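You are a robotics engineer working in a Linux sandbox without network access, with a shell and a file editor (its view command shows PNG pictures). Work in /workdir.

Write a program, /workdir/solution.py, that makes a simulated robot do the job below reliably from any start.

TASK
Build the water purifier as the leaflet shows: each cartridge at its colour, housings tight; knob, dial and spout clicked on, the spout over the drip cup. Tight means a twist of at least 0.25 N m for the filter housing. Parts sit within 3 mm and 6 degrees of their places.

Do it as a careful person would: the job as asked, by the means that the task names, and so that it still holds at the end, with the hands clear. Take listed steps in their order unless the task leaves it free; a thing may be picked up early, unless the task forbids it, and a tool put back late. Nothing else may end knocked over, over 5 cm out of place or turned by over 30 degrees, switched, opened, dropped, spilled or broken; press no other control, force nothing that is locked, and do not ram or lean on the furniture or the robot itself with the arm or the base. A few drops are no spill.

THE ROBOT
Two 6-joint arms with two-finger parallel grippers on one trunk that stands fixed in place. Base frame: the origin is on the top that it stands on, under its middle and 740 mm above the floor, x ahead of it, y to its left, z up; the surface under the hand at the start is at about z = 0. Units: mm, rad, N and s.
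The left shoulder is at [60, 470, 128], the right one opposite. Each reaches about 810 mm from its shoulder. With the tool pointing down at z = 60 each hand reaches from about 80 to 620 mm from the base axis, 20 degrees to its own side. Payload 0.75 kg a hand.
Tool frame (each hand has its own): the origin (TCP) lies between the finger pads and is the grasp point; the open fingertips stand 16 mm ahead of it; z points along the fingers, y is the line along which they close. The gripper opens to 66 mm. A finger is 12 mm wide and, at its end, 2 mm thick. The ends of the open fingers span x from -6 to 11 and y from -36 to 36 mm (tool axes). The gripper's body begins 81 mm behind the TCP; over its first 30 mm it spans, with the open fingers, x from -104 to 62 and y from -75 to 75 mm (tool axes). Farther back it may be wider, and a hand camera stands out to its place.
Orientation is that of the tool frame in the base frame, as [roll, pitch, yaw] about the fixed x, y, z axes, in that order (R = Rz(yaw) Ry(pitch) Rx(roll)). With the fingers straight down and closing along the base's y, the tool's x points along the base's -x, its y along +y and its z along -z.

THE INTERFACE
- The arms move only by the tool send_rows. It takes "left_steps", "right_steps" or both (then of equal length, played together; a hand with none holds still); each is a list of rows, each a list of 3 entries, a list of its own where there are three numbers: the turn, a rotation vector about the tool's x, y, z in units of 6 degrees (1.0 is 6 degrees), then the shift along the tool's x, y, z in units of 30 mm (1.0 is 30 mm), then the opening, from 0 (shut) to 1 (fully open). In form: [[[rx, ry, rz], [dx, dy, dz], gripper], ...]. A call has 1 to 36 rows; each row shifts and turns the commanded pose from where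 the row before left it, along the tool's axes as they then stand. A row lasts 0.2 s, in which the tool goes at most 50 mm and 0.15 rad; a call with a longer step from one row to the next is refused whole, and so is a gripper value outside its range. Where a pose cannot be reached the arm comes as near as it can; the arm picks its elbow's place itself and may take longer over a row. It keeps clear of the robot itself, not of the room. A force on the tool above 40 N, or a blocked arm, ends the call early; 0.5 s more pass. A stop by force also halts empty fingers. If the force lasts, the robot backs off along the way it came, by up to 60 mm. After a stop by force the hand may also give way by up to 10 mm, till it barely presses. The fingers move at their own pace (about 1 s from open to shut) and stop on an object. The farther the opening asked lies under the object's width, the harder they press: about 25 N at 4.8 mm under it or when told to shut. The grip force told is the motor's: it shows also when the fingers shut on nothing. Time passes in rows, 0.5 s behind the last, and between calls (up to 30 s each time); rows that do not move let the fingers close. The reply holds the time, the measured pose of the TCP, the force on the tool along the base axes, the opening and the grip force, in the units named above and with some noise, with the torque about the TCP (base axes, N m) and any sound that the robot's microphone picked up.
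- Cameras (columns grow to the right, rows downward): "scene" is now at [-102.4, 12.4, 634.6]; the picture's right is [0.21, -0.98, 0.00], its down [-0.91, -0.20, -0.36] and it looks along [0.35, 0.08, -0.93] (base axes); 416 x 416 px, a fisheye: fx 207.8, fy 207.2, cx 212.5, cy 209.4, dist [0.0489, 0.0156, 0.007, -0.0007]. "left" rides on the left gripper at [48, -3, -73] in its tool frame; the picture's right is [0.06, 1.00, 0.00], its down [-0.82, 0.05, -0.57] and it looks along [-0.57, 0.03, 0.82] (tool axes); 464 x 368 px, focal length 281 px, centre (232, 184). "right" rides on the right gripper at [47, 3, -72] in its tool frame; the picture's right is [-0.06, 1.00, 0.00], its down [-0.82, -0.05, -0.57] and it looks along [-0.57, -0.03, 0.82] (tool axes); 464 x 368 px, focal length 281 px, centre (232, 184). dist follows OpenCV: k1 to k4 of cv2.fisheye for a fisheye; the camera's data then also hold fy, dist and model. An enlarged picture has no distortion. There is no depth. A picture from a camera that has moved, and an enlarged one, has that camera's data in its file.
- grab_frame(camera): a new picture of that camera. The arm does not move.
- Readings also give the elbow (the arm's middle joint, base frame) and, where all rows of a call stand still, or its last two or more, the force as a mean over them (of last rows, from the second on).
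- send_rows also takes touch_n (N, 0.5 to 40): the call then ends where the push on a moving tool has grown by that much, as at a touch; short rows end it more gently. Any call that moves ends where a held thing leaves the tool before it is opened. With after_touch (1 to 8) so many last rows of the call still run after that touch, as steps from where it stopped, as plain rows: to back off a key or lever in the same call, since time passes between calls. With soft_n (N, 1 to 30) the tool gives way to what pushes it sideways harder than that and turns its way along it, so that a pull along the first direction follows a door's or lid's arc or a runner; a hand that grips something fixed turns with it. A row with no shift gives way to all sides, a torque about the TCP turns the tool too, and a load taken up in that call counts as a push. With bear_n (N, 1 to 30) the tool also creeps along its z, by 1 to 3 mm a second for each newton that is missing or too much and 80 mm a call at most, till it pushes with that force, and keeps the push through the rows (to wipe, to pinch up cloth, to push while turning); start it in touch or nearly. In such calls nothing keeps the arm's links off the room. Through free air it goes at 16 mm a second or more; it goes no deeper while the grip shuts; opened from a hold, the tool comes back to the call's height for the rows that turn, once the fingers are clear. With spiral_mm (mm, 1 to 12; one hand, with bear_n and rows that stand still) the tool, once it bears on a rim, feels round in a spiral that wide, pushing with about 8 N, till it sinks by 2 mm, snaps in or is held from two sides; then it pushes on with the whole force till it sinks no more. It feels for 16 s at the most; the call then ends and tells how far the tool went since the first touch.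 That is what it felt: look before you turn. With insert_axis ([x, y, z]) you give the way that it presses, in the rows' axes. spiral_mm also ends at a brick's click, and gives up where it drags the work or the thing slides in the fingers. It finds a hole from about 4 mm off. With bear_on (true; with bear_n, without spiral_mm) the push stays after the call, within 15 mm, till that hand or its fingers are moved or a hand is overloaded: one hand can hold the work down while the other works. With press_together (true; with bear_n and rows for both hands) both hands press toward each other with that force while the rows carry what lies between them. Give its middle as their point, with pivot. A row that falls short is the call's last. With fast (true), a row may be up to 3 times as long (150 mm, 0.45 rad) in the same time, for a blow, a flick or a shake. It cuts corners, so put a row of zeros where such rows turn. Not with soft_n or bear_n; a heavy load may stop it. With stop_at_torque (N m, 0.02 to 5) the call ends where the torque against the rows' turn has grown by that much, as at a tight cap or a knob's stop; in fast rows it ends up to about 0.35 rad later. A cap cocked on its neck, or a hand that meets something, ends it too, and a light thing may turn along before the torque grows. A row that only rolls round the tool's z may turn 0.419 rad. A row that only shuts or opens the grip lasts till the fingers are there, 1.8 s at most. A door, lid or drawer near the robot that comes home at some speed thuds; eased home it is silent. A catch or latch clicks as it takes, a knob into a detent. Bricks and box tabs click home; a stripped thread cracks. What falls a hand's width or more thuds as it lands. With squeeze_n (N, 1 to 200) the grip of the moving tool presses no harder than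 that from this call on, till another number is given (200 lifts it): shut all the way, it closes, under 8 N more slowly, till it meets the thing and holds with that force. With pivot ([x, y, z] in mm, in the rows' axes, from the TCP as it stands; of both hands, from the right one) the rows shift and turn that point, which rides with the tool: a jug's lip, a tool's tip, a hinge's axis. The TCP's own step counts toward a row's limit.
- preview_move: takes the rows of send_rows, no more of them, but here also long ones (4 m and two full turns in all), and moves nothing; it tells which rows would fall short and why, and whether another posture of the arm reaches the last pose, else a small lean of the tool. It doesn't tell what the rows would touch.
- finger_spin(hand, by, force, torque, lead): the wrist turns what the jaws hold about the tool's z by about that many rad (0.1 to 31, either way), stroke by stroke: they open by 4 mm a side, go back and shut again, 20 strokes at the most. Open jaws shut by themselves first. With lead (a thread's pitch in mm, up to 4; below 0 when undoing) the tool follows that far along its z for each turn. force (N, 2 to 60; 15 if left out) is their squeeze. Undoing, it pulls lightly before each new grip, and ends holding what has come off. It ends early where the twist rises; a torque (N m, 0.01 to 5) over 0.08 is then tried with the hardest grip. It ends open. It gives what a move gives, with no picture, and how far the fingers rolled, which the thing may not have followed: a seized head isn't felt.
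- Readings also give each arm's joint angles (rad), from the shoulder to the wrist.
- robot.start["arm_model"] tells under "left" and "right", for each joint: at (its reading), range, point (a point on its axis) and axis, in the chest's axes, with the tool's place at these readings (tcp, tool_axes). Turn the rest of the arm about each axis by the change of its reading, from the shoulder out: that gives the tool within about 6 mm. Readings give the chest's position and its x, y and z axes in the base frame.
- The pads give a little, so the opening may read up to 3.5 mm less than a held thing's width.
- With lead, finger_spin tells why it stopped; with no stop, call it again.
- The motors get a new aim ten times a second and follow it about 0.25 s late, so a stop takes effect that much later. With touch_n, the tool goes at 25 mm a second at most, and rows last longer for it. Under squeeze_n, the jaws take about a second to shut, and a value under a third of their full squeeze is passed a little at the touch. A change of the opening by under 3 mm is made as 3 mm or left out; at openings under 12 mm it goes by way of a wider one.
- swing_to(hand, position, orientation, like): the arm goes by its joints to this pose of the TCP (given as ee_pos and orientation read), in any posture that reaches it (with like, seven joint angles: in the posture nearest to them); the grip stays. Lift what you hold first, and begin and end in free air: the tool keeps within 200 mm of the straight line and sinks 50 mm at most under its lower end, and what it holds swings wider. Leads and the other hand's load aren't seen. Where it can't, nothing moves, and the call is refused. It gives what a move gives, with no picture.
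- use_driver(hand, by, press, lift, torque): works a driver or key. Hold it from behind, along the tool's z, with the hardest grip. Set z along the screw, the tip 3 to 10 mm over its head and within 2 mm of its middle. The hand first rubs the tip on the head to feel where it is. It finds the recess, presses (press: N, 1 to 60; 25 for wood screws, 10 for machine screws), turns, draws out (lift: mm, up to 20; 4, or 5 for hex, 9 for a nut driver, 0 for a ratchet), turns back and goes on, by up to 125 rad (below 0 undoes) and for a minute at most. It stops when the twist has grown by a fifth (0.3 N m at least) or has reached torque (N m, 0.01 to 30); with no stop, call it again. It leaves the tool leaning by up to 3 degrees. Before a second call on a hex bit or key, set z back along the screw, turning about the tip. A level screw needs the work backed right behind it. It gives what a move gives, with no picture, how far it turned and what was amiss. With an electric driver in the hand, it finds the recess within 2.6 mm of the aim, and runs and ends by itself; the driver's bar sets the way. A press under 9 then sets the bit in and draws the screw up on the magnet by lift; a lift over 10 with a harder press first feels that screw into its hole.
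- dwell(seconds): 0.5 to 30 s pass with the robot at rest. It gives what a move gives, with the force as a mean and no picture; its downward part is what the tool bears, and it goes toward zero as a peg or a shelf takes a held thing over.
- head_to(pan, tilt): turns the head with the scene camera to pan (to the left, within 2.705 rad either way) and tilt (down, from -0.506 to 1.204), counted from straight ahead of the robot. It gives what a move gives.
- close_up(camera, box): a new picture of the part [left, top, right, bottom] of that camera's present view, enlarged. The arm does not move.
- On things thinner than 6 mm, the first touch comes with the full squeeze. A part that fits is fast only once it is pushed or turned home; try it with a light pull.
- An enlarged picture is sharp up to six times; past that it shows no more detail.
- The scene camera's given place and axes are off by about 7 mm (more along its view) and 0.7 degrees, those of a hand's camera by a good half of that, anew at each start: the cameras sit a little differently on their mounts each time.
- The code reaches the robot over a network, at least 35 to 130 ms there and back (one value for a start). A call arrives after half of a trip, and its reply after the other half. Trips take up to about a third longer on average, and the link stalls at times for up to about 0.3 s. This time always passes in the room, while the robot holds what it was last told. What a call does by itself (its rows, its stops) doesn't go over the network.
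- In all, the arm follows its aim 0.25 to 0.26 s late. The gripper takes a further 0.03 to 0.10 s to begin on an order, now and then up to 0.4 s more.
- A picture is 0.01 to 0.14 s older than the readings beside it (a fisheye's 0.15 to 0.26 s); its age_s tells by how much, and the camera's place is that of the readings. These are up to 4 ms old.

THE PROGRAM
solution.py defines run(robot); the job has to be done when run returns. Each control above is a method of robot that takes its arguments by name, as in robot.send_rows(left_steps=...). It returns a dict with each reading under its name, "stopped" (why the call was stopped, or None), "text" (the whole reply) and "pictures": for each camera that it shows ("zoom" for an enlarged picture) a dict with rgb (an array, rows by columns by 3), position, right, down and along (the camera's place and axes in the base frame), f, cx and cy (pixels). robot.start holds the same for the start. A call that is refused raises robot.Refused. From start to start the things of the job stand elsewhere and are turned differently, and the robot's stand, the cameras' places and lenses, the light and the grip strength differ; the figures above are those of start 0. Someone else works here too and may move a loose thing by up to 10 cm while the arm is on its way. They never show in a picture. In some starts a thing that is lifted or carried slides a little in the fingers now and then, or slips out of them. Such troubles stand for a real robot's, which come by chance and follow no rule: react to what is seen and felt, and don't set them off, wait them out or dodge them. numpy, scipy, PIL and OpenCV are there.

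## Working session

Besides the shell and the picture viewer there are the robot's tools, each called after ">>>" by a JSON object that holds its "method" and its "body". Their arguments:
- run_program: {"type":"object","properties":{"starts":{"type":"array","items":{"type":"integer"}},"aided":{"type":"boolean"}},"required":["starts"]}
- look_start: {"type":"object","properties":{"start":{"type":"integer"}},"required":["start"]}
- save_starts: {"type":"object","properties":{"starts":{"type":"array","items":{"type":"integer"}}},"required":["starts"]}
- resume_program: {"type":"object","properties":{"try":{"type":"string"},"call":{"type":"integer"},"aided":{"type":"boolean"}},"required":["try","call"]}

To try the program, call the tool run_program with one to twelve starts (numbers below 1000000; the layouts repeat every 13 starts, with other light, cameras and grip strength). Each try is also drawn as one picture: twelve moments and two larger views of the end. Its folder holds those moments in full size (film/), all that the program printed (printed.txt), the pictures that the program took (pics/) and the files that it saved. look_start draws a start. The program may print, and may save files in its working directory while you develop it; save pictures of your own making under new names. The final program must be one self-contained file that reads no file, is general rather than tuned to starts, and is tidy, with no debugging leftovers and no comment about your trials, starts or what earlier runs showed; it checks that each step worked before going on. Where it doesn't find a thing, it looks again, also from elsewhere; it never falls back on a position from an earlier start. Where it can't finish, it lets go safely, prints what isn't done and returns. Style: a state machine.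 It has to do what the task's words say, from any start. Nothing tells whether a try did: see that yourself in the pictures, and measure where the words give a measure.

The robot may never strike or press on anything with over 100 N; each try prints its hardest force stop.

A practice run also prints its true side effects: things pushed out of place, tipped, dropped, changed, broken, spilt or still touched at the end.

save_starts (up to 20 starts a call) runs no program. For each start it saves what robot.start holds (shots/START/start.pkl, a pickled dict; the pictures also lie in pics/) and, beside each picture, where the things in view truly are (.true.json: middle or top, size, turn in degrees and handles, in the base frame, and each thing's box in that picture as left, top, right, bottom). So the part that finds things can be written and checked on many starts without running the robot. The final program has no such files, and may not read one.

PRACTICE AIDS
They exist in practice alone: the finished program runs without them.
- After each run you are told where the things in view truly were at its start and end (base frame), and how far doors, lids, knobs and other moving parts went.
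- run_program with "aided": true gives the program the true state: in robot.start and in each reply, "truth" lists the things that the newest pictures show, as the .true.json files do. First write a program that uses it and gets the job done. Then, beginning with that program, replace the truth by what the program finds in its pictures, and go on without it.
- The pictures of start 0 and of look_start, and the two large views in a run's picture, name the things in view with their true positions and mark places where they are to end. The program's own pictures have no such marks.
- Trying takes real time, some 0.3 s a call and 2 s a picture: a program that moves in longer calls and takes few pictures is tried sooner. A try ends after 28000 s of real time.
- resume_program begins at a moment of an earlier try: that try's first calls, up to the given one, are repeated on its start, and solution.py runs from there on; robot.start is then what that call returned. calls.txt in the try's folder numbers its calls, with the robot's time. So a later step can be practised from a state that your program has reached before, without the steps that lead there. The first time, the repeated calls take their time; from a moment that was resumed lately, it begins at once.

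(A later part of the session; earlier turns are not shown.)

```bash
cd /workdir/dev; cat src/55_bench.py
```

```text
# ------------------------------------------------------------------- bench

SPIN_STEP = 7.5 * DEG  # between the tool's poses along a screwing stroke
PITCH = 4.0
LOOSE = 62.0  # the opening at which the fingers go back round a housing
DETOUR = 0.4  # the merit that a stop on the way costs


def alike(shape, pose):
    """The poses that look the same and do as well as this one."""
    if shape in (RING, CARTRIDGE):
        return [pose, pose @ flipped(shape)][:1 if pose[2, 2] > 0.9 else 2]
    return [pose]


def turned(poses, step):
    """The poses turned round the origin in steps of so many degrees."""
    return (pose_of(turn(2, np.arange(0, 360, step) * DEG))[:, None] @ poses).reshape(-1, 4, 4)


def lying(shape):
    """The ways in which a shape lies on its side on a level top, with its middle over the origin."""
    if shape is SPOUT:
        axes, height = np.array([swing(unit(np.array([-0.05, side, -0.065])), UP) for side in (-1, 1)]), 8.5
    else:
        axes, height = turn(1, np.pi / 2)[None], shape.radius - 0.5
    return pose_of(axes, UP * height - axes @ shape.centre)


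def straightened(pose):
    """The pose of a spout that has been set upright on its peg; leaning as it rests, it would wedge."""
    return pose_of(swing(pose[:3, 2], UP) @ pose[:3, :3], pose[:3, 3] + UP)


@dataclass
class Move:
    """One carrying of a part: the hand, the tool's poses at both ends, and where the part goes."""
    arm: Arm
    take: np.ndarray
    put: np.ndarray
    merit: float
    goal: np.ndarray = None
    final: bool = False
    tamps: int = 0


@dataclass
class Stroke:
    """The tool's poses round a housing, the angle along them at which the hand comes and goes, and from where."""
    tools: np.ndarray
    door: float
    outside: np.ndarray


class Bench:
    """What is known of the table and of the things on it."""

    def __init__(self, arms, base):
        self.arms, self.base = arms, base
        self.parts = leaflet_steps()
        self.stands = {}  # the poses of the rings' board and of the spout's block
        self.fixtures = [box((-150, -50, 0), (25, 50, 700)), cylinder(62, 0, 20)]
        self.fixtures += [cylinder(118, 0, 20, arm.told_shoulder[:2]) for arm in arms]
        self.fixtures += [cylinder(70, 0, 160, arm.told_shoulder[:2]) for arm in arms]

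    def solids(self, *without):
        solids = [solid.placed(pose) for shape, pose in [(BASE, self.base), *self.stands.items()]
                  for solid in shape.solids]
        return solids + self.fixtures + [solid for part in self.parts
                                         if part.pose is not None and part not in without for solid in part.solids]

    def built(self):
        """The solids of the parts that are on their seats."""
        return [solid for part in self.parts if part.home for solid in part.solids]

    def floor(self, spots, margin=0.0):
        """The height of the top on which a thing would lie at each of the spots."""
        heights = np.zeros(len(spots))
        for shape, pose, height in ((RING_BOARD, self.stands.get(RING_BOARD), RIBS), (BASE, self.base, DECK)):
            if pose is not None:
                heights[(np.abs((spots - pose[:2, 3]) @ pose[:2, :2]) - margin < shape.half).all(1)] = height
        return heights

    def move_base(self, base):
        for part in self.parts:
            if part.home:
                part.pose = base @ inverse(self.base) @ part.pose
        self.base = base

    def entry(self, part, pose):
        """How far a part at this pose has to rise to come off what it sits on."""
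        foot = pose[:3, 3] + UP * min(pose[2, 2], 0) * part.kind.shape.height
        seats = [(self.base @ other.seat)[:3, 3] - foot for other in self.parts if other.kind is part.kind]
        heights = [seat[2] + part.kind.entry for seat in seats if np.linalg.norm(seat[:2]) < 12]
        if part.kind is SWAN_NECK and pose[2, 2] > 0.9:
            heights.append(PEG_TOP - pose[2, 3])
        return max(heights + [0.0])

    def supply(self, part):
        """The loose parts whose places are known and that would do for this one; those on the base go first."""
        loose = [other for other in self.twins(part) if other.pose is not None]
        return [other for other in loose if self.floor(other.pose[None, :2, 3], 25) == DECK] or loose

    def twins(self, part):
        """The parts like this one that are not on their seats."""
        return [other for other in self.parts if other.is_like(part) and not other.home]

    def quality(self, arm, part, pose, tools, letting_go=False):
        """How well a hand at each of the tool poses can take a part from a pose, or leave it there."""
        kind, entry = part.kind, self.entry(part, pose)
        rise = max(entry + HOVER, LIFT)
        quality = stance_quality(arm, tools, rise, spread_for(kind, letting_go), self.solids(part),
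                                 None if letting_go else kind.width)
        if kind is SWAN_NECK and entry and not letting_go:  # if it turns in the fingers, the arm needs reach to spare
            tools = straightened(pose) @ inverse(pose) @ tools
            quality[arm.solve(np.array([tools, shifted(tools, rise * UP)]))[1].min(0) < 0] = -np.inf
            quality -= 1.2 * arm.stretch(shifted(tools, rise * UP)) ** 2
        return quality

    def stances(self, arm, part, pose, grasps, letting_go):
        """For each grasp of a part at a pose: the best tool pose and its quality."""
        entry, spins = self.entry(part, pose), np.eye(4)[None]
        if part.kind.shape.round:
            spins = pose_of(turn(2, np.arctan2(pose[2, 1], pose[2, 0]) + np.arange(0, 360, 6) * DEG))
        ways = [grasps]
        if part.kind.wall and entry and letting_go:
            ways += [hooked(grasps, HOOK_TILTS[1]), shifted(hooked(grasps, HOOK_TILTS[0]), 14 * UP)]
        tools = pose @ spins @ np.array(ways)[:, :, None]
        quality = self.quality(arm, part, pose, tools.reshape(-1, 4, 4), letting_go).reshape(tools.shape[:3]).min(0)
        for tried in () if letting_go else part.tried:
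            quality -= 0.6 * (np.linalg.norm((tools[0] - tried)[..., :3, :] * (30, 30, 30, 1), axis=(-2, -1)) < 20)
        return tools[0, np.arange(len(grasps)), quality.argmax(1)], quality.max(1)

    def options(self, part, pose, grasps, letting_go=False):
        return [self.stances(arm, part, pose, grasps, letting_go) for arm in self.arms]

    def best_move(self, takes, puts, costs):
        moves = []
        for arm, (take, a), (put, b) in zip(self.arms, takes, puts):
            merit = np.minimum(a, b) + 0.2 * np.maximum(a, b) - costs
            i = merit.argmax()
            moves.append(Move(arm, take[i], put[i], merit[i]))
        return max(moves, key=lambda move: move.merit)

    def free_spots(self, part, radius, count):
        """Places on the table with room for so wide a thing."""
        spots = grid(np.arange(190, 520, 20.0), np.arange(-460, 461, 20.0), [0])
        room = clearance(spots[:, None] + np.outer((5, 60), UP), self.solids(part), 110) - radius
        chosen = []
        for i in np.argsort(np.abs(spots[:, 1]) / 8 - room):
            if room[i] > 22 and all(np.linalg.norm(spots[i] - other) > 75 for other in chosen):
                chosen.append(spots[i])
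        return chosen[:count]

    def stops(self, part, awkward):
        """Where a part can wait for a change of hand or of grasp; on its side, too, if things are awkward.
        The spout cannot stand, but it can swivel loosely on its stub."""
        shape = part.kind.shape
        if shape is SPOUT:
            stops = [self.base @ part.seat @ pose_of(turn(2, angle * DEG), 3 * UP) for angle in range(-45, 226, 15)]
        else:
            stops = [pose_of(place=spot) for spot in self.free_spots(part, shape.radius, 14)]
        if awkward and shape is not RING:
            stops += [shifted(way, spot) for spot in self.free_spots(part, shape.size / 2, 8 if shape.round else 5)
                      for way in turned(lying(shape), 45 if shape.round else 60)]
        return stops

    def best_way(self, part, awkward):
        """The first move of the best way to a part's seat: the way's merit, the move, and which twin it takes
        from what pose. A part goes straight there if a hand can do that well."""
        kind, seat = part.kind, self.base @ part.seat
        grasps, costs, push_costs = grasps_of(kind, awkward)
        sources = [(other, pose, self.options(other, pose, grasps))
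                   for other in self.supply(part) for pose in alike(kind.shape, other.pose)]
        puts = [[(tools, quality - push_costs)
                 for tools, quality in self.options(part, shifted(seat, UP * kind.drop), grasps, True)]]
        goals, onward = [seat], np.array([np.inf])
        if max(self.best_move(takes, puts[0], costs).merit for _, _, takes in sources) < 0.8:
            goals += self.stops(part, awkward)
            puts += [self.options(part, stop, grasps) for stop in goals[1:]]
            merits = np.array([[self.best_move(a, b, costs).merit for b in puts] for a in puts[1:]])
            onward = np.r_[np.inf, np.full(len(merits), -np.inf)]
            for _ in range(3 * bool(len(merits))):
                onward[1:] = (np.minimum(merits, onward) - DETOUR * (np.arange(len(goals)) > 0)).max(1)
        ways = []
        for (other, pose, takes), (i, there) in product(sources, enumerate(puts)):
            move = self.best_move(takes, there, costs)
            move.goal, move.final = goals[i], i == 0
            merit = min(move.merit, onward[i]) - DETOUR * (i > 0)
            ways.append((merit + 0.01 * move.merit + 0.01 * min(onward[i], 3), move, other, pose))
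        return max(ways, key=lambda way: way[0])

    def plan(self, part):
        """The next carrying of a part, or None if there is no way."""
        way = self.best_way(part, False)
        upright = way[3][2, 2] > 0.9  # then it is better cramped than laid on its side, where it may roll away
        if way[0] == -np.inf or way[0] < -1 and not upright:
            way = max(way, self.best_way(part, True), key=lambda way: way[0])
        merit, move, other, pose = way
        if merit == -np.inf:
            return None
        part.swap(other)
        part.pose = pose
        return move

    def adapt(self, move, part, grip):
        """Fits the end of a move to how the part sits in the fingers. Returns whether that can be done."""
        pose = shifted(move.goal, UP * part.kind.drop * move.final)
        (put,), (move.merit,) = self.stances(move.arm, part, pose, inverse(grip)[None], letting_go=True)
        if move.merit > -np.inf:
            move.put = put
        return move.merit > -CRAMPED / 2 or angle_between(move.put[:3, :3] @ grip[:3, 2], pose[:3, 2]) < 5 * DEG

    def plan_rest(self, part, arm, grip):
        """A way to set down a part that a hand holds, upright if it can."""
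        moves = [Move(arm, arm.pose, arm.pose, 0.0, stop) for stop in self.stops(part, True)]
        moves = [move for move in moves if self.adapt(move, part, grip) and move.merit > -np.inf]
        if not moves:
            raise Trouble(f"there is no place to set the {part.name} down")
        return max(moves, key=lambda move: move.merit + 2.5 * move.goal[2, 2] - arm.stretch(move.put)
                   - np.linalg.norm(move.put[:3, 3] - arm.pose[:3, 3]) / 500)

    def plan_stroke(self, part):
        """The hand and the stroke that turn a housing farthest, as upright as they can."""
        seat = self.base @ part.seat
        solids = self.solids(part)
        top = seat[:3, 3] + UP * (BOWL.drop + HOUSING.height)
        bearings = -np.arange(0, 4 * np.pi, SPIN_STEP)
        points = hand_points(LOOSE)
        ways = []
        for lean, depth in grid(np.array([0, 4, -4, 8, -8, 13, -13, 20, -20]) * DEG, (14, 26, 38, 50, 60)):
            tools = pose_of(tool_axes(bearings, lean), top - depth * UP)
            for arm in self.arms:
                q, room = arm.solve(tools)
                able = (room > 0) & (np.abs(q[:, 5] - arm.offsets[5]) < 2.9)
                if not able.any():
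                    continue
                able &= arm_clearance(arm, arm.solve(shifted(tools, -BOWL.drop * UP))[0], points, solids) > 5
                able &= clearance(spread_over(tools, points[FINGER_POINTS:]),
                                  [cylinder(27, 0, top[2], top[:2])]) > 7
                joined = able[:-1] & able[1:] & (np.abs(np.diff(q, axis=0)).max(1) < 0.4)
                for first in np.flatnonzero(able[:len(tools) // 2]):
                    count = np.argmin(np.r_[joined[first:first + 36], False])
                    merit = np.log(count + 0.01) - 5 * abs(lean) - depth / 80 + min(room[first], 0.2)
                    ways.append((merit, arm, tools[first:first + count + 1]))
        for _, arm, tools in sorted(ways, key=lambda way: -way[0]):
            stroke = len(tools) >= 5 and plan_door(arm, tools, top, solids)
            if stroke:
                return arm, stroke
        raise Trouble(f"no hand can turn the {part.name}")


def plan_door(arm, tools, top, solids):
    """A stroke with the best straight way between one of its poses and the air over the housing, or None."""
    sideways = np.cross(unit((top - arm.shoulder) * (1, 1, 0)), UP)
    leans, index = grid(np.arange(0, 33, 8) * DEG, np.arange(len(tools))).T
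    inside = tools[index.astype(int)]
    axes = rotation(leans[:, None] * sideways) @ inside[:, :3, :3]
    outside = pose_of(axes, top + 14 * UP - axes @ PINCH)
    ways = np.array([nudged(a, np.linspace(0, 1, 7)[:, None] * step_between(a, b)) for a, b in zip(inside, outside)])
    q, room = arm.solve(ways)
    points = hand_points(FULL_OPENING)
    gap = np.minimum(clearance(spread_over(ways, points), [cylinder(26, 0, top[2] - 1, top[:2])]),
                     arm_clearance(arm, q, points, solids)).min(1)
    able = (room.min(1) > 0) & (gap > 4.5) & (np.ptp(q, axis=1).max(1) < 1.0)
    best = np.argmax(np.where(able, np.minimum(room[:, -1], 0.25) * 8 + gap / 2 - leans - index / 100, -np.inf))
    return Stroke(tools, index[best] * SPIN_STEP, outside[best]) if able[best] else None
```

```bash
cd /workdir/dev; sed -n 60,268p src/65_scan.py; sed -n '/^def grasps_of/,/^def [a-z]/p' src/50_planning.py
```

```text
    poses = shifted(pose, span(reach, 1.5)[:, None] * unit(carry(pose, shape.centre) - eye))
    points = spread_over(poses, surface_points(shape, 24))
    return poses[np.argmax(np.minimum(clearance(points, solids), points[..., 2].min(-1)) < -0.5)]


def surfaced(shape, pose, eye, slack=5.0):
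    """The pose drawn back along the line of sight if it has the shape deeper in the table than errors explain."""
    sunk, way = -slack - carry(pose, surface_points(shape))[:, 2].min(), eye - carry(pose, shape.centre)
    return shifted(pose, max(sunk, 0) * way / max(way[2], 40))


def distinct(shape, poses):
    """Of the poses near the first one, those that are unlike all before them."""
    kept = []
    for pose in poses:
        gaps = [(np.linalg.norm(carry(pose, shape.centre) - carry(other, shape.centre)),
                 pose[:3, 2] @ other[:3, 2]) for other in kept]
        if not gaps or gaps[0][0] < 50 and all(gap > 8 or parallel < 0.97 for gap, parallel in gaps):
            kept.append(pose)
    return kept


class Scan:
    """A picture of the table in which the things of the job are looked for."""
    spots = grid(np.arange(-80, 700, 2.5), np.arange(-620, 621, 2.5))

    def __init__(self, view, bench, before=None):
        self.view, self.bench = view, bench
        self.changed = None if before is None else changes(view, before)
        self.tones = tones(view)
        self.places = np.c_[self.spots, bench.floor(self.spots)]
        self.telling = np.ones_like(view.free)  # how much a pixel's colour tells of a loose thing
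        for label in BASE.labels[1:]:
            corners = view.project(carry(bench.base, label + grid((-34, 34), (-9, 9), [0])))[0]
            cv2.fillConvexPoly(self.telling, cv2.convexHull(corners.clip(-2e4, 2e4).astype(np.int32)), 0.45)
        self.telling *= view.free

    def coloured(self, colour, known=()):
        """The pixels of a colour, but for those that the known parts account for."""
        low, high = zip(*colour)
        mask = (cv2.inRange(self.tones, low, high) > 0) * self.telling
        for part in known:
            shape = part.kind.shape
            for pixel, depth in zip(*self.view.project(carry(part.pose, shape.samples))):
                radius = int(shape.size / 13 * self.view.f / max(depth, 50) + 0.5)
                cv2.circle(mask, pixel.clip(-2e4, 2e4).astype(int).tolist(), radius, 0, -1)
        return mask

    def seen(self, points, solids):
        """Which of the points the picture shows."""
        seen = self.view.shows(points)
        for solid in solids:
            seen &= ~solid.hides(points, self.view.eye, 0.0)
        return seen

    def judge(self, shape, mask, pose, others, tilt=0.004):
        """Fits a shape near a pose. Returns how well it matches (at most 1) and the fit."""
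        fit = fit_shape([self.view], shape, pose, [tilt, tilt, 0.08, 5, 5, 0.5], 4, others)
        samples = carry(fit.pose, shape.samples)
        seen = self.seen(samples, others)
        if not seen.any() or min(clearance(samples, others), samples[:, 2].min()) < -4:
            return 0.0, fit
        share = look_up(mask, self.view.project(samples[seen])[0]).mean()
        return fit.found * min(share / 0.75, 1) * min(fit.visible / 0.7, 1) ** 0.5, fit

    def search(self, shape, mask, ways, others, places, free=False):
        """Matches of a shape in one of the given ways at one of the places. If it is free, it
        may be nearer or farther, and lean on whatever is there."""
        near = blurred(mask, 0.7 * shape.radius * self.view.f / self.view.eye[2])
        centres = places + UP * carry(ways[0], shape.centre)[2]
        keep = look_up(near, self.view.project(centres)[0]) > 0.06
        if places is self.places:
            keep[keep] = clearance(centres[keep, None], others) > 0
        sifted, poses, sigma = [], [], 1.5 if len(ways) == 1 else 2.0
        for way, some in product(ways, np.array_split(places[keep], keep.sum() // 5000 + 1)):
            pixels = self.view.project(some[:, None] + carry(way, shape.samples[::2]))[0]
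            poses.append(shifted(way, some[look_up(mask, pixels).mean(1) > 0.4 + 0.15 * free]).astype(np.float32))
            if sum(map(len, poses)) > 150000:
                sifted, poses = [*sifted, promising(self.view, shape, np.concatenate(poses), sigma)], []
        if sifted and poses:
            poses = [promising(self.view, shape, np.concatenate(poses), sigma)]
        guesses = best_poses(self.view, shape, np.concatenate(sifted + poses), sigma, 12 + 12 * free, 6)
        if free:
            guesses = [rested(shape, pose, self.view.eye, others) for pose in guesses]
            guesses = [pose for pose in guesses if clearance(carry(pose, surface_points(shape, 24)), others) < 7]
        return [self.judge(shape, mask, pose, others, 0.08 if free else 0.004) for pose in guesses]

    def find_leaflet(self):
        """The leaflet as a leaning card and the stand behind it, by its lower edge."""
        bright = cv2.morphologyEx(self.coloured(PALE), cv2.MORPH_OPEN, np.ones((3, 3))).astype(np.uint8)
        outline = self.view.project(carry(self.bench.base, grid((-166, 166), (-79, 79), (0, DECK))))[0]
        cv2.fillConvexPoly(bright, cv2.convexHull(outline.astype(np.int32)), 0)
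        _, labels, stats, _ = cv2.connectedComponentsWithStats(bright)
        card = labels == 1 + np.argmax((stats[1:, cv2.CC_STAT_TOP] < 8) * stats[1:, cv2.CC_STAT_AREA])
        columns = np.flatnonzero(card.any(0))
        rays = self.view.rays(np.c_[columns, len(card) - card[::-1, columns].argmax(0)])
        edge = self.view.eye - rays * self.view.eye[2] / rays[:, 2:]
        slope = theilslopes(edge[:, 0], edge[:, 1])[0]
        offset = np.median(edge[:, 0] - slope * edge[:, 1])
        edge = edge[np.abs(edge[:, 0] - slope * edge[:, 1] - offset) < 6, 1]
        middle, half = (edge.min() + edge.max()) / 2, np.ptp(edge) / 2 + 5
        foot = pose_of(turn(2, -np.arctan(slope)), (offset + slope * middle, middle, 0))
        return [box((0, -half, -5), (150, half, 320)).placed(foot @ pose_of(turn(1, 30 * DEG)))]

    def find_base(self):
        """Follows the base if it has been shifted."""
        bench = self.bench
        for steps in (np.zeros((1, 6)), grid([0], [0], span(0.5, 0.025), span(120, 4), span(120, 4), [0])):
            for pose in best_poses(self.view, BASE, nudged(bench.base, steps), 2.5, 3, 10):
                on_it = [solid.placed(pose @ inverse(bench.base))
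                         for part in bench.parts if part.home for solid in part.solids]
                fit = fit_shape([self.view], BASE, pose, [0.002, 0.002, 0.03, 6, 6, 0.5], 6, on_it)
                if fit.visible < 0.04 and len(steps) == 1:
                    return
                if fit.found > 0.55 and fit.visible > 0.04:
                    say('head base %.2f %.2f' % (fit.found, fit.visible), step_between(bench.base, fit.pose) * (150, 150, 150, 1, 1, 1))  #dev
                    if np.linalg.norm(step_between(bench.base, fit.pose) * (150, 150, 150, 1, 1, 1)) > 2.5:
                        bench.move_base(level(fit.pose))
                    return
        raise Trouble("the base is not to be seen")

    def find_stand(self, shape):
        """Finds the rings' board or the spout's block, unless it is still where it was."""
        stands = self.bench.stands
        known = stands.pop(shape, None)
        others = self.bench.solids(*(part for part in self.bench.parts if not part.home))
        wood = self.coloured(WOOD)
        if known is None or self.judge(shape, wood, known, others)[0] < 0.25:
            places = self.places[::3] * (1, 1, 0)
            matches = self.search(shape, wood, turned(np.eye(4), 4)[:45], others, places)
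            score, fit = max(matches, key=lambda match: match[0], default=(0.0, None))
            known = fit.pose if score > 0.25 else known
        if known is not None:
            stands[shape] = known
        self.places = np.c_[self.spots, self.bench.floor(self.spots)]

    def still_there(self, part):
        """Whether a part lies where it is thought to, or may lie hidden there."""
        others = self.bench.solids(part)
        score, fit = self.judge(part.kind.shape, self.coloured(part.colour), part.pose, others)
        hidden = self.seen(carry(part.pose, part.kind.shape.samples), others).mean() < 0.5
        return hidden or score > 0.35 and np.linalg.norm(step_between(part.pose, fit.pose)[3:]) < 8

    def has_left(self, part):
        """Whether the picture shows a part's place, and nothing of its colour there."""
        samples = carry(part.pose, part.kind.shape.samples)
        seen = self.seen(samples, self.bench.solids(part))
        pixels = self.view.project(samples[seen])[0]
        return seen.mean() > 0.6 and look_up(self.coloured(part.colour), pixels).mean() < 0.05

    def chances(self, part):
        """How a part may lie, the usual ways first: the score that is needed, the ways and the places."""
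        shape, stands = part.kind.shape, self.bench.stands
        usual, fallen = postures(shape)
        yield from ((USUAL, ways, self.places) for ways in usual)
        if shape is SPOUT and PEG_BLOCK in stands:
            around = stands[PEG_BLOCK][:3, 3] + grid(span(24, 2), span(24, 2), [0])
            yield USUAL, turned(pose_of(SPOUT_ON_PEG[:3, :3], UP * SPOUT_ON_PEG[2, 3]), 5), around
        if part.losses:
            seats = np.array([carry(self.bench.base, twin.seat[:3, 3]) for twin in self.bench.twins(part)])
            if shape is SPOUT:
                yield ON_STUB, np.vstack([turned(np.eye(4), 4), turned(shifted(SPOUT_LOOSE, 3 * UP), 4)]), seats
            else:
                yield USUAL, np.eye(4)[None], seats
            if shape is HOUSING:
                yield USUAL, np.eye(4)[None], seats + UP * BOWL.drop
        yield from ((FALLEN, ways, self.places if shape.round else self.places * (1, 1, 0)) for ways in fallen)
        if part.losses:
            near = np.linalg.norm(self.spots - part.losses[0][:2, 3], axis=1) < (120 if self.changed is None else 400)
            yield LEANING, tumbles(shape), self.places[near][::1 if shape.round else 3]

    def find_part(self, part):
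        """Looks for a part all over the picture. Poses that have been followed up in vain count less."""
        shape, others, matches = part.kind.shape, self.bench.solids(part), []
        known = [other for other in self.bench.parts if part.losses and other.pose is not None and other.is_like(part)]
        for needed, ways, places in self.chances(part):
            if matches and needed > USUAL and not part.losses:
                break
            moved = part.losses and self.changed is not None
            vague = moved or needed == ON_STUB or shape is CUP and part.losses and needed > USUAL
            mask = self.coloured(WIDER.get(part.colour, part.colour) if vague else part.colour, known)
            if moved:
                mask *= self.changed
            for score, fit in self.search(shape, mask, ways, others, places, needed == LEANING):
                missed = sum(np.linalg.norm((fit.pose - pose)[:3, 2:] * (25, 1)) < 10 for pose in part.leads)
                score *= fit.evenness if needed > USUAL else 1
                merit = score - 0.8 * needed - 0.15 * missed
                score > 0.3 and say('   search', part.name, needed, '%.2f' % score, fit.pose[:3, 3], fit.pose[:3, 2], '%.2f %.2f w%.2f' % (fit.found, fit.visible, fit.worst))  #dev
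                if score > needed * (0.8 if moved else 1):
                    matches.append((merit, fit.pose))
        if matches:
            poses = [pose for _, pose in sorted(matches, key=lambda match: -match[0])]
            part.pose, part.rivals = poses[0], distinct(shape, poses)[1:10] * bool(part.losses)
            part.leads += (part.pose,) * bool(part.losses)

    def find_loose_things(self):
        """Checks the stands and the loose parts that are known, and looks for the others, the tall ones first."""
        for shape in (RING_BOARD, PEG_BLOCK):
            self.find_stand(shape)
        loose = [part for part in self.bench.parts if not part.home]
        for part in loose:
            checkable = part.pose is not None and not part.fallen and not self.bench.entry(part, part.pose)
            if checkable and not self.still_there(part):
                part.pose = None
        for part in sorted(loose, key=lambda part: (part.kind is not FILTER, -part.kind.shape.size)):
            if part.pose is None:
                self.find_part(part)


def grasps_of(kind, awkward=False):
    """The tool poses in a part's own frame that keep the hand clear of the part, what each costs, and what more
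    it costs to push with it. Where it lies awkwardly, a round part may also be taken across or by its other end."""
    found, solids = [], kind.shape.solids
    for hold in kind.holds:
        grasps, leans = pinches(kind, hold)
        fits = clearance(spread_over(grasps, hand_points(kind.width)[FINGER_POINTS:]), solids) > 8
        if kind is SWAN_NECK:
            for distance in np.arange(0, BACK_OFF, 8):
                fits &= clearance(spread_over(backed(grasps, distance), hand_points(spread_for(kind))), solids) > 6
            flat = np.abs(grasps[:, 0, 1]) < 0.01
            for opening in (kind.width, kind.width + 12):
                fits &= flat | (clearance(spread_over(grasps, hand_points(opening)), solids[2:]) > 8)
        costs = hold.cost + (3.0 if kind.wall else 0.6) * leans[fits]
        found.append((grasps[fits], costs, np.full(len(costs), hold.out / 50)))
    if awkward and kind.shape.round and not kind.wall:
        grasps, leans = pinches(kind, Hold(kind.shape.height / 2, 4))
        across = grasps[leans > 50 * DEG]
        grasps = np.concatenate([across, flipped(kind.shape) @ np.concatenate([across, found[-1][0]])])
        grasps = grasps[clearance(spread_over(grasps, hand_points(kind.width)), solids) > -0.7]
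        found.append((grasps, np.ones(len(grasps)), np.ones(len(grasps))))
    return [np.concatenate(column) for column in zip(*found)]


def backed(tool, distance=BACK_OFF):
```

```bash
cd /workdir/dev; for s in 7000 7001 7002 7003 7004 7005 7006 7007 7008 7009 7010 7011; do echo "== $s"; grep -E "^PLAN spout|^TRUTH spout|^swivel|^outlook|TROUBLE" ../runs/065_start$s/log.txt | cut -c1-170 | head -14; done
```

```text
== 7000
PLAN spout collar right merit 1.52 seat leans 16 16 from [172.5   37.64  -0.02] truth [ 0.4 -1.2 -0.   0.   0. ]
TRUTH spout collar [127.  34.] z[26.0, 36.0] tilt 0 yaw 130 base [387.0, -44.0, 28.0] -82.0
PLAN spout right merit 2.19 seat leans 3 0 from [ 263.36 -271.31   12.15] truth [ 2.8  0.2 -0.2  3.2  4. ]
outlook right 174 1.252759329049847 [-18.76  -1.79 209.15]
TROUBLE inspect the spout does not sit right
TRUTH spout [124.   3.] z[36.0, 161.0] tilt 0 yaw -7 base [387.0, -44.0, 28.0] -82.0
PLAN spout right merit 1.97 seat leans 2 0 from [ 435.07 -172.23   37.25] truth [-0.9 -2.6  0.8  2.4  0. ]
outlook right 174 1.252759329049847 [-18.76  -1.79 209.15]
TROUBLE inspect the spout does not sit right
TRUTH spout [124.   4.] z[36.0, 161.0] tilt 0 yaw -6 base [384.0, -45.0, 28.0] -84.0
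PLAN spout right merit 2.01 seat leans 0 0 from [ 430.21 -169.82   36.93] truth [-1.3  0.4  0.3  0.4  0. ]
outlook right 177 1.255976047962424 [-18.76  -1.79 209.15]
TROUBLE inspect the spout does not sit right
TRUTH spout [124.   3.] z[36.0, 161.0] tilt 0 yaw -6 base [381.0, -47.0, 28.0] -85.0
== 7001
PLAN spout collar left merit 2.32 (array([290., 180.]), np.float64(0.0)) leans 0 0 from [230.74 379.58  -0.03] truth [ 3.5 -0.9 -0.   0.   0. ]
TRUTH spout collar  base [266.0, 8.0, 28.0] -170.0
PLAN spout collar right merit 0.38 seat leans 37 37 from [290.23 178.97  -0.06] truth [ 0.3 -1.7 -0.1  0.1  0. ]
TROUBLE grasp the spout collar is not in the fingers
TROUBLE review the spout collar is not where it was
PLAN spout collar left merit 2.28 (array([210., 200.]), np.float64(0.0)) leans 0 0 from [274.93 233.59  -0.25] truth [ 0.2 -2.  -0.3  0.2  0. ]
TRUTH spout collar  base [266.0, 8.0, 28.0] -170.0
PLAN spout collar right merit 0.35 seat leans 37 37 from [209.72 199.14   0.4 ] truth [ 0.9 -1.3  0.4  0.3  0. ]
TRUTH spout collar [127.  34.] z[26.0, 36.0] tilt 0 yaw 314 base [266.0, 8.0, 28.0] -170.0
PLAN spout right merit 1.31 seat leans 28 31 from [ 351.65 -156.01   11.84] truth [-1.3 -0.7 -0.7  3.5  4. ]
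TROUBLE lift the right arm was stopped: stopped in row 7 (right hand): the held thing left the tool; the commanded pose is now the measured one
TROUBLE review the spout is not where it was
PLAN spout right merit -5.39 (array([246.9 , 257.99]), np.float64(176.95200713449185)) leans 37 38 from [ 405.22 -181.89   14.42] truth [ 1.6 -0.4 -2.9 93.4 95. ]
PLAN spout right merit -0.26 (array([246.9 , 257.99]), np.float64(176.95200713449185)) leans 37 38 from [ 392.02 -187.27   14.59] truth [-11.5  -4.6  -2.8  93.3  95. ]
== 7002
PLAN spout collar left merit -3.95 seat leans 37 37 from [217.13 169.34  -0.02] truth [-1.1 -1.2 -0.   0.   0. ]
TRUTH spout collar [127.  34.] z[26.0, 36.0] tilt 0 yaw 198 base [265.0, 42.0, 28.0] -179.0
PLAN spout right merit 0.87 (array([137.89,   8.34]), np.float64(37.296979614582256)) leans 12 11 from [ 278.86 -172.6    11.87] truth [-0.3  0.1 -0.6  3.5  4. ]
TRUTH spout [100.  12.] z[34.0, 163.0] tilt 3 yaw 306 base [265.0, 42.0, 28.0] -179.0
PLAN spout left merit 0.39 seat leans 17 14 from [134.56   7.96  38.12] truth [-0.9 -1.4 -1.4  5.1  3. ]
swivel -47 0 room 0.07 gap 15.3 step 0.06
swivel -47 0 room 0.07 gap 15.3 step 0.06
swivel -2 0 room 0.09 gap 26.0 step 0.02
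outlook left 85 1.1932891947458275 [  9.07  14.96 209.27]
TRUTH spout [123.   3.] z[36.0, 161.0] tilt 0 yaw 353 base [265.0, 42.0, 28.0] -179.0
== 7003
PLAN spout collar left merit 1.47 seat leans 31 31 from [314.04 136.52  -0.02] truth [ 0.1 -1.1 -0.   0.   0. ]
TRUTH spout collar [127.  34.] z[26.0, 36.0] tilt 0 yaw -152 base [327.0, -36.0, 28.0] 3.0
PLAN spout right merit 1.00 seat leans 28 24 from [ 268.11 -193.16   11.81] truth [-0.3  1.9 -0.8  3.6  4. ]
outlook right 67 1.244347173196953 [ -1.22 -19.4  209.1 ]
TROUBLE inspect the spout does not sit right
TRUTH spout [131.   3.] z[36.0, 161.0] tilt 0 yaw 7 base [327.0, -36.0, 28.0] 3.0
PLAN spout left merit 1.49 seat leans 37 37 from [457.    -0.87  36.39] truth [-0.5 -1.8 -0.1  0.3  0. ]
outlook right 67 1.244347173196953 [ -1.22 -19.4  209.1 ]
TROUBLE inspect the spout does not sit right
TRUTH spout [131.   3.] z[36.0, 161.0] tilt 0 yaw 7 base [326.0, -32.0, 28.0] 5.0
PLAN spout left merit 1.39 seat leans 31 31 from [454.6    5.23  36.39] truth [ 0.6 -2.  -0.1  0.1  0. ]
outlook right 62 1.2468637505509468 [  2.84 -19.23 209.1 ]
TROUBLE inspect the spout does not sit right
TRUTH spout [131.   4.] z[36.0, 161.0] tilt 0 yaw 7 base [324.0, -29.0, 28.0] 6.0
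== 7004
PLAN spout collar left merit 1.75 seat leans 16 16 from [257.82 440.15  -0.01] truth [-2.5 -1.7 -0.   0.   0. ]
TROUBLE grasp the spout collar is not in the fingers
TROUBLE review the spout collar is not where it was
PLAN spout collar left merit 1.75 seat leans 16 16 from [248.02 507.3   -0.03] truth [-1.8 -2.6 -0.   0.   0. ]
TRUTH spout collar [127.  34.] z[26.0, 36.0] tilt 0 yaw 16 base [305.0, 68.0, 28.0] -3.0
PLAN spout right merit 1.35 seat leans 41 37 from [ 401.83 -117.59   11.92] truth [ 1.7  1.4 -0.7  3.7  4. ]
outlook left 75 1.2472613096356375 [ -0.49  17.96 209.23]
TRUTH spout [122.   2.] z[36.0, 161.0] tilt 0 yaw -9 base [305.0, 68.0, 28.0] -3.0
== 7005
PLAN spout collar right merit 1.14 seat leans 31 31 from [206.06 186.29  -0.03] truth [ 0.  -1.5 -0.   0.   0. ]
TRUTH spout collar [127.  34.] z[26.0, 36.0] tilt 0 yaw 52 base [357.0, -3.0, 28.0] -100.0
PLAN spout right merit 2.19 seat leans 3 0 from [ 295.8  -230.95   12.18] truth [ 2.2  1.2 -0.1  3.2  4. ]
outlook right 183 1.2559251317703384 [-19.69   3.68 209.04]
TROUBLE inspect the spout does not sit right
TRUTH spout [132.   3.] z[36.0, 161.0] tilt 0 yaw 9 base [357.0, -3.0, 28.0] -100.0
PLAN spout right merit 1.97 seat leans 0 0 from [ 370.84 -134.76   37.75] truth [2.8 1.2 1.2 0.4 0. ]
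outlook right 183 1.2559251317703384 [-19.69   3.68 209.04]
TRUTH spout [132.   4.] z[36.0, 161.0] tilt 0 yaw 10 base [353.0, -5.0, 28.0] -102.0
== 7006
PLAN spout collar left merit 1.71 seat leans 24 24 from [175.8  144.44  -0.01] truth [-0.7  1.  -0.   0.   0. ]
TRUTH spout collar [127.  35.] z[26.0, 36.0] tilt 0 yaw -14 base [424.0, -43.0, 28.0] 98.0
PLAN spout right merit 1.34 (array([368.2,  78.5]), np.float64(-149.9403394765588)) leans 30 26 from [ 355.56 -273.23   12.11] truth [-2.2  1.4 -0.5  3.7  4. ]
TRUTH spout [115.  67.] z[34.0, 163.0] tilt 3 yaw -159 base [424.0, -43.0, 28.0] 98.0
PLAN spout left merit 1.79 seat leans 5 0 from [365.94  81.25  37.99] truth [-3.7 -0.2 -1.5  5.   3. ]
swivel 212 0 room -0.15 gap 23.9 step 6.22
outlook left 107 1.2570369858667845 [-19.13  -3.24 209.1 ]
TRUTH spout [120.   4.] z[36.0, 161.0] tilt 0 yaw -12 base [424.0, -43.0, 28.0] 98.0
== 7007
PLAN spout collar left merit 0.70 seat leans 31 31 from [246.08 266.42  -0.05] truth [ 2.6 -0.1 -0.   0.   0. ]
TRUTH spout collar [126.  36.] z[26.0, 36.0] tilt 0 yaw -102 base [273.0, 33.0, 28.0] 156.0
PLAN spout right merit 0.86 (array([141.46,  53.58]), np.float64(89.87678275868018)) leans 23 26 from [ 346.95 -151.98   11.92] truth [-1.6 -0.6 -0.6  3.5  4. ]
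TRUTH spout [143.   4.] z[33.0, 164.0] tilt 4 yaw -333 base [273.0, 33.0, 28.0] 156.0
PLAN spout left merit 1.05 seat leans 42 37 from [141.76  48.03  38.08] truth [ 0.7 -3.7 -0.3  4.9  4. ]
swivel 17 0 room 0.02 gap 26.0 step 0.12
swivel 17 0 room 0.02 gap 26.0 step 0.12
swivel 2 0 room 0.13 gap 26.0 step 0.03
outlook left 126 1.2550135370389959 [  7.56  18.81 209.02]
TRUTH spout [131.   5.] z[36.0, 161.0] tilt 0 yaw 9 base [273.0, 33.0, 28.0] 156.0
== 7008
PLAN spout collar left merit 1.35 seat leans 24 24 from [491.55 -48.64  -0.01] truth [-0.6 -1.3 -0.   0.   0. ]
TRUTH spout collar [127.  34.] z[26.0, 36.0] tilt 0 yaw 14 base [243.0, -9.0, 28.0] 87.0
PLAN spout right merit 1.12 (array([218.61, 120.43]), np.float64(94.40253564003679)) leans 28 31 from [ 329.88 -230.78   12.24] truth [-1.4 -0.8 -0.   3.1  4. ]
TRUTH spout [161.  38.] z[33.0, 163.0] tilt 3 yaw -263 base [243.0, -9.0, 28.0] 87.0
PLAN spout left merit 1.95 seat leans 13 8 from [217.55 116.52  38.68] truth [-2.3 -2.3  0.4  4.8  3. ]
swivel 104 0 room 0.22 gap 26.0 step 0.06
swivel 104 0 room 0.22 gap 26.0 step 0.06
swivel 0 0 room 0.27 gap 26.0 step 0.00
outlook left 188 1.2554616823000744 [ 19.19  -1.27 209.12]
TROUBLE inspect the spout does not sit right
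TRUTH spout [124.   3.] z[36.0, 161.0] tilt 0 yaw -7 base [243.0, -9.0, 28.0] 87.0
PLAN spout left merit 1.83 seat leans 8 8 from [219.28 120.41  36.1 ] truth [ 0.1 -0.3 -0.5  1.1  0. ]
outlook left 188 1.2554616823000744 [ 19.19  -1.27 209.12]
TRUTH spout [124.   4.] z[36.0, 161.0] tilt 0 yaw -7 base [242.0, -3.0, 28.0] 87.0
== 7009
PLAN spout collar right merit 1.17 seat leans 24 24 from [433.95  31.3   -0.06] truth [-0.1  1.  -0.1  0.   0. ]
TRUTH spout collar [127.  34.] z[26.0, 36.0] tilt 0 yaw 45 base [301.0, -5.0, 28.0] -94.0
PLAN spout right merit 2.19 seat leans 3 0 from [ 246.23 -224.39   12.07] truth [ 3.2  0.4 -0.3  3.3  4. ]
outlook right 182 1.2474623973626526 [-18.33   2.71 209.18]
TROUBLE inspect the spout does not sit right
TRUTH spout [132.   3.] z[36.0, 161.0] tilt 0 yaw 9 base [301.0, -5.0, 28.0] -94.0
PLAN spout right merit 1.87 seat leans 1 0 from [ 323.53 -129.79   37.4 ] truth [-0.9  1.   0.8  0.5  0. ]
outlook right 180 1.250324400382457 [ 18.33  -2.71 209.18]
TRUTH spout [128.   3.] z[36.0, 161.0] tilt 0 yaw 2 base [297.0, -7.0, 28.0] -96.0
== 7010
PLAN spout collar left merit 1.73 seat leans 16 16 from [478.89 298.88  -0.02] truth [-0.6  0.6 -0.   0.1  0. ]
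TRUTH spout collar [127.  33.] z[26.0, 36.0] tilt 0 yaw -67 base [274.0, 54.0, 28.0] 13.0
PLAN spout right merit 1.09 seat leans 41 37 from [ 358.79 -156.53   11.9 ] truth [ 1.5  1.7 -0.7  3.7  4. ]
outlook left 111 1.2525732458298569 [  7.72 -32.68 207.3 ]
TRUTH spout [123.   2.] z[36.0, 161.0] tilt 0 yaw -8 base [274.0, 54.0, 28.0] 13.0
== 7011
PLAN spout collar right merit 1.47 seat leans 16 16 from [218.74 104.18  -0.05] truth [ 1.6  0.5 -0.   0.   0. ]
TRUTH spout collar [127.  35.] z[26.0, 36.0] tilt 0 yaw 201 base [368.0, -38.0, 28.0] -89.0
PLAN spout right merit 2.21 seat leans 3 0 from [ 298.81 -287.84   12.44] truth [0.  1.6 0.3 3.  4. ]
outlook right 197 1.253256330950862 [-17.6   -1.32 209.26]
TROUBLE inspect the spout does not sit right
TRUTH spout [131.   5.] z[36.0, 161.0] tilt 0 yaw 10 base [368.0, -38.0, 28.0] -89.0
PLAN spout right merit 1.89 seat leans 0 0 from [ 398.66 -158.98   37.12] truth [-0.3  0.6  0.5  0.3  0. ]
outlook right 197 1.253256330950862 [-17.6   -1.32 209.26]
TRUTH spout [132.   3.] z[36.0, 161.0] tilt 0 yaw 9 base [364.0, -39.0, 28.0] -90.0
```

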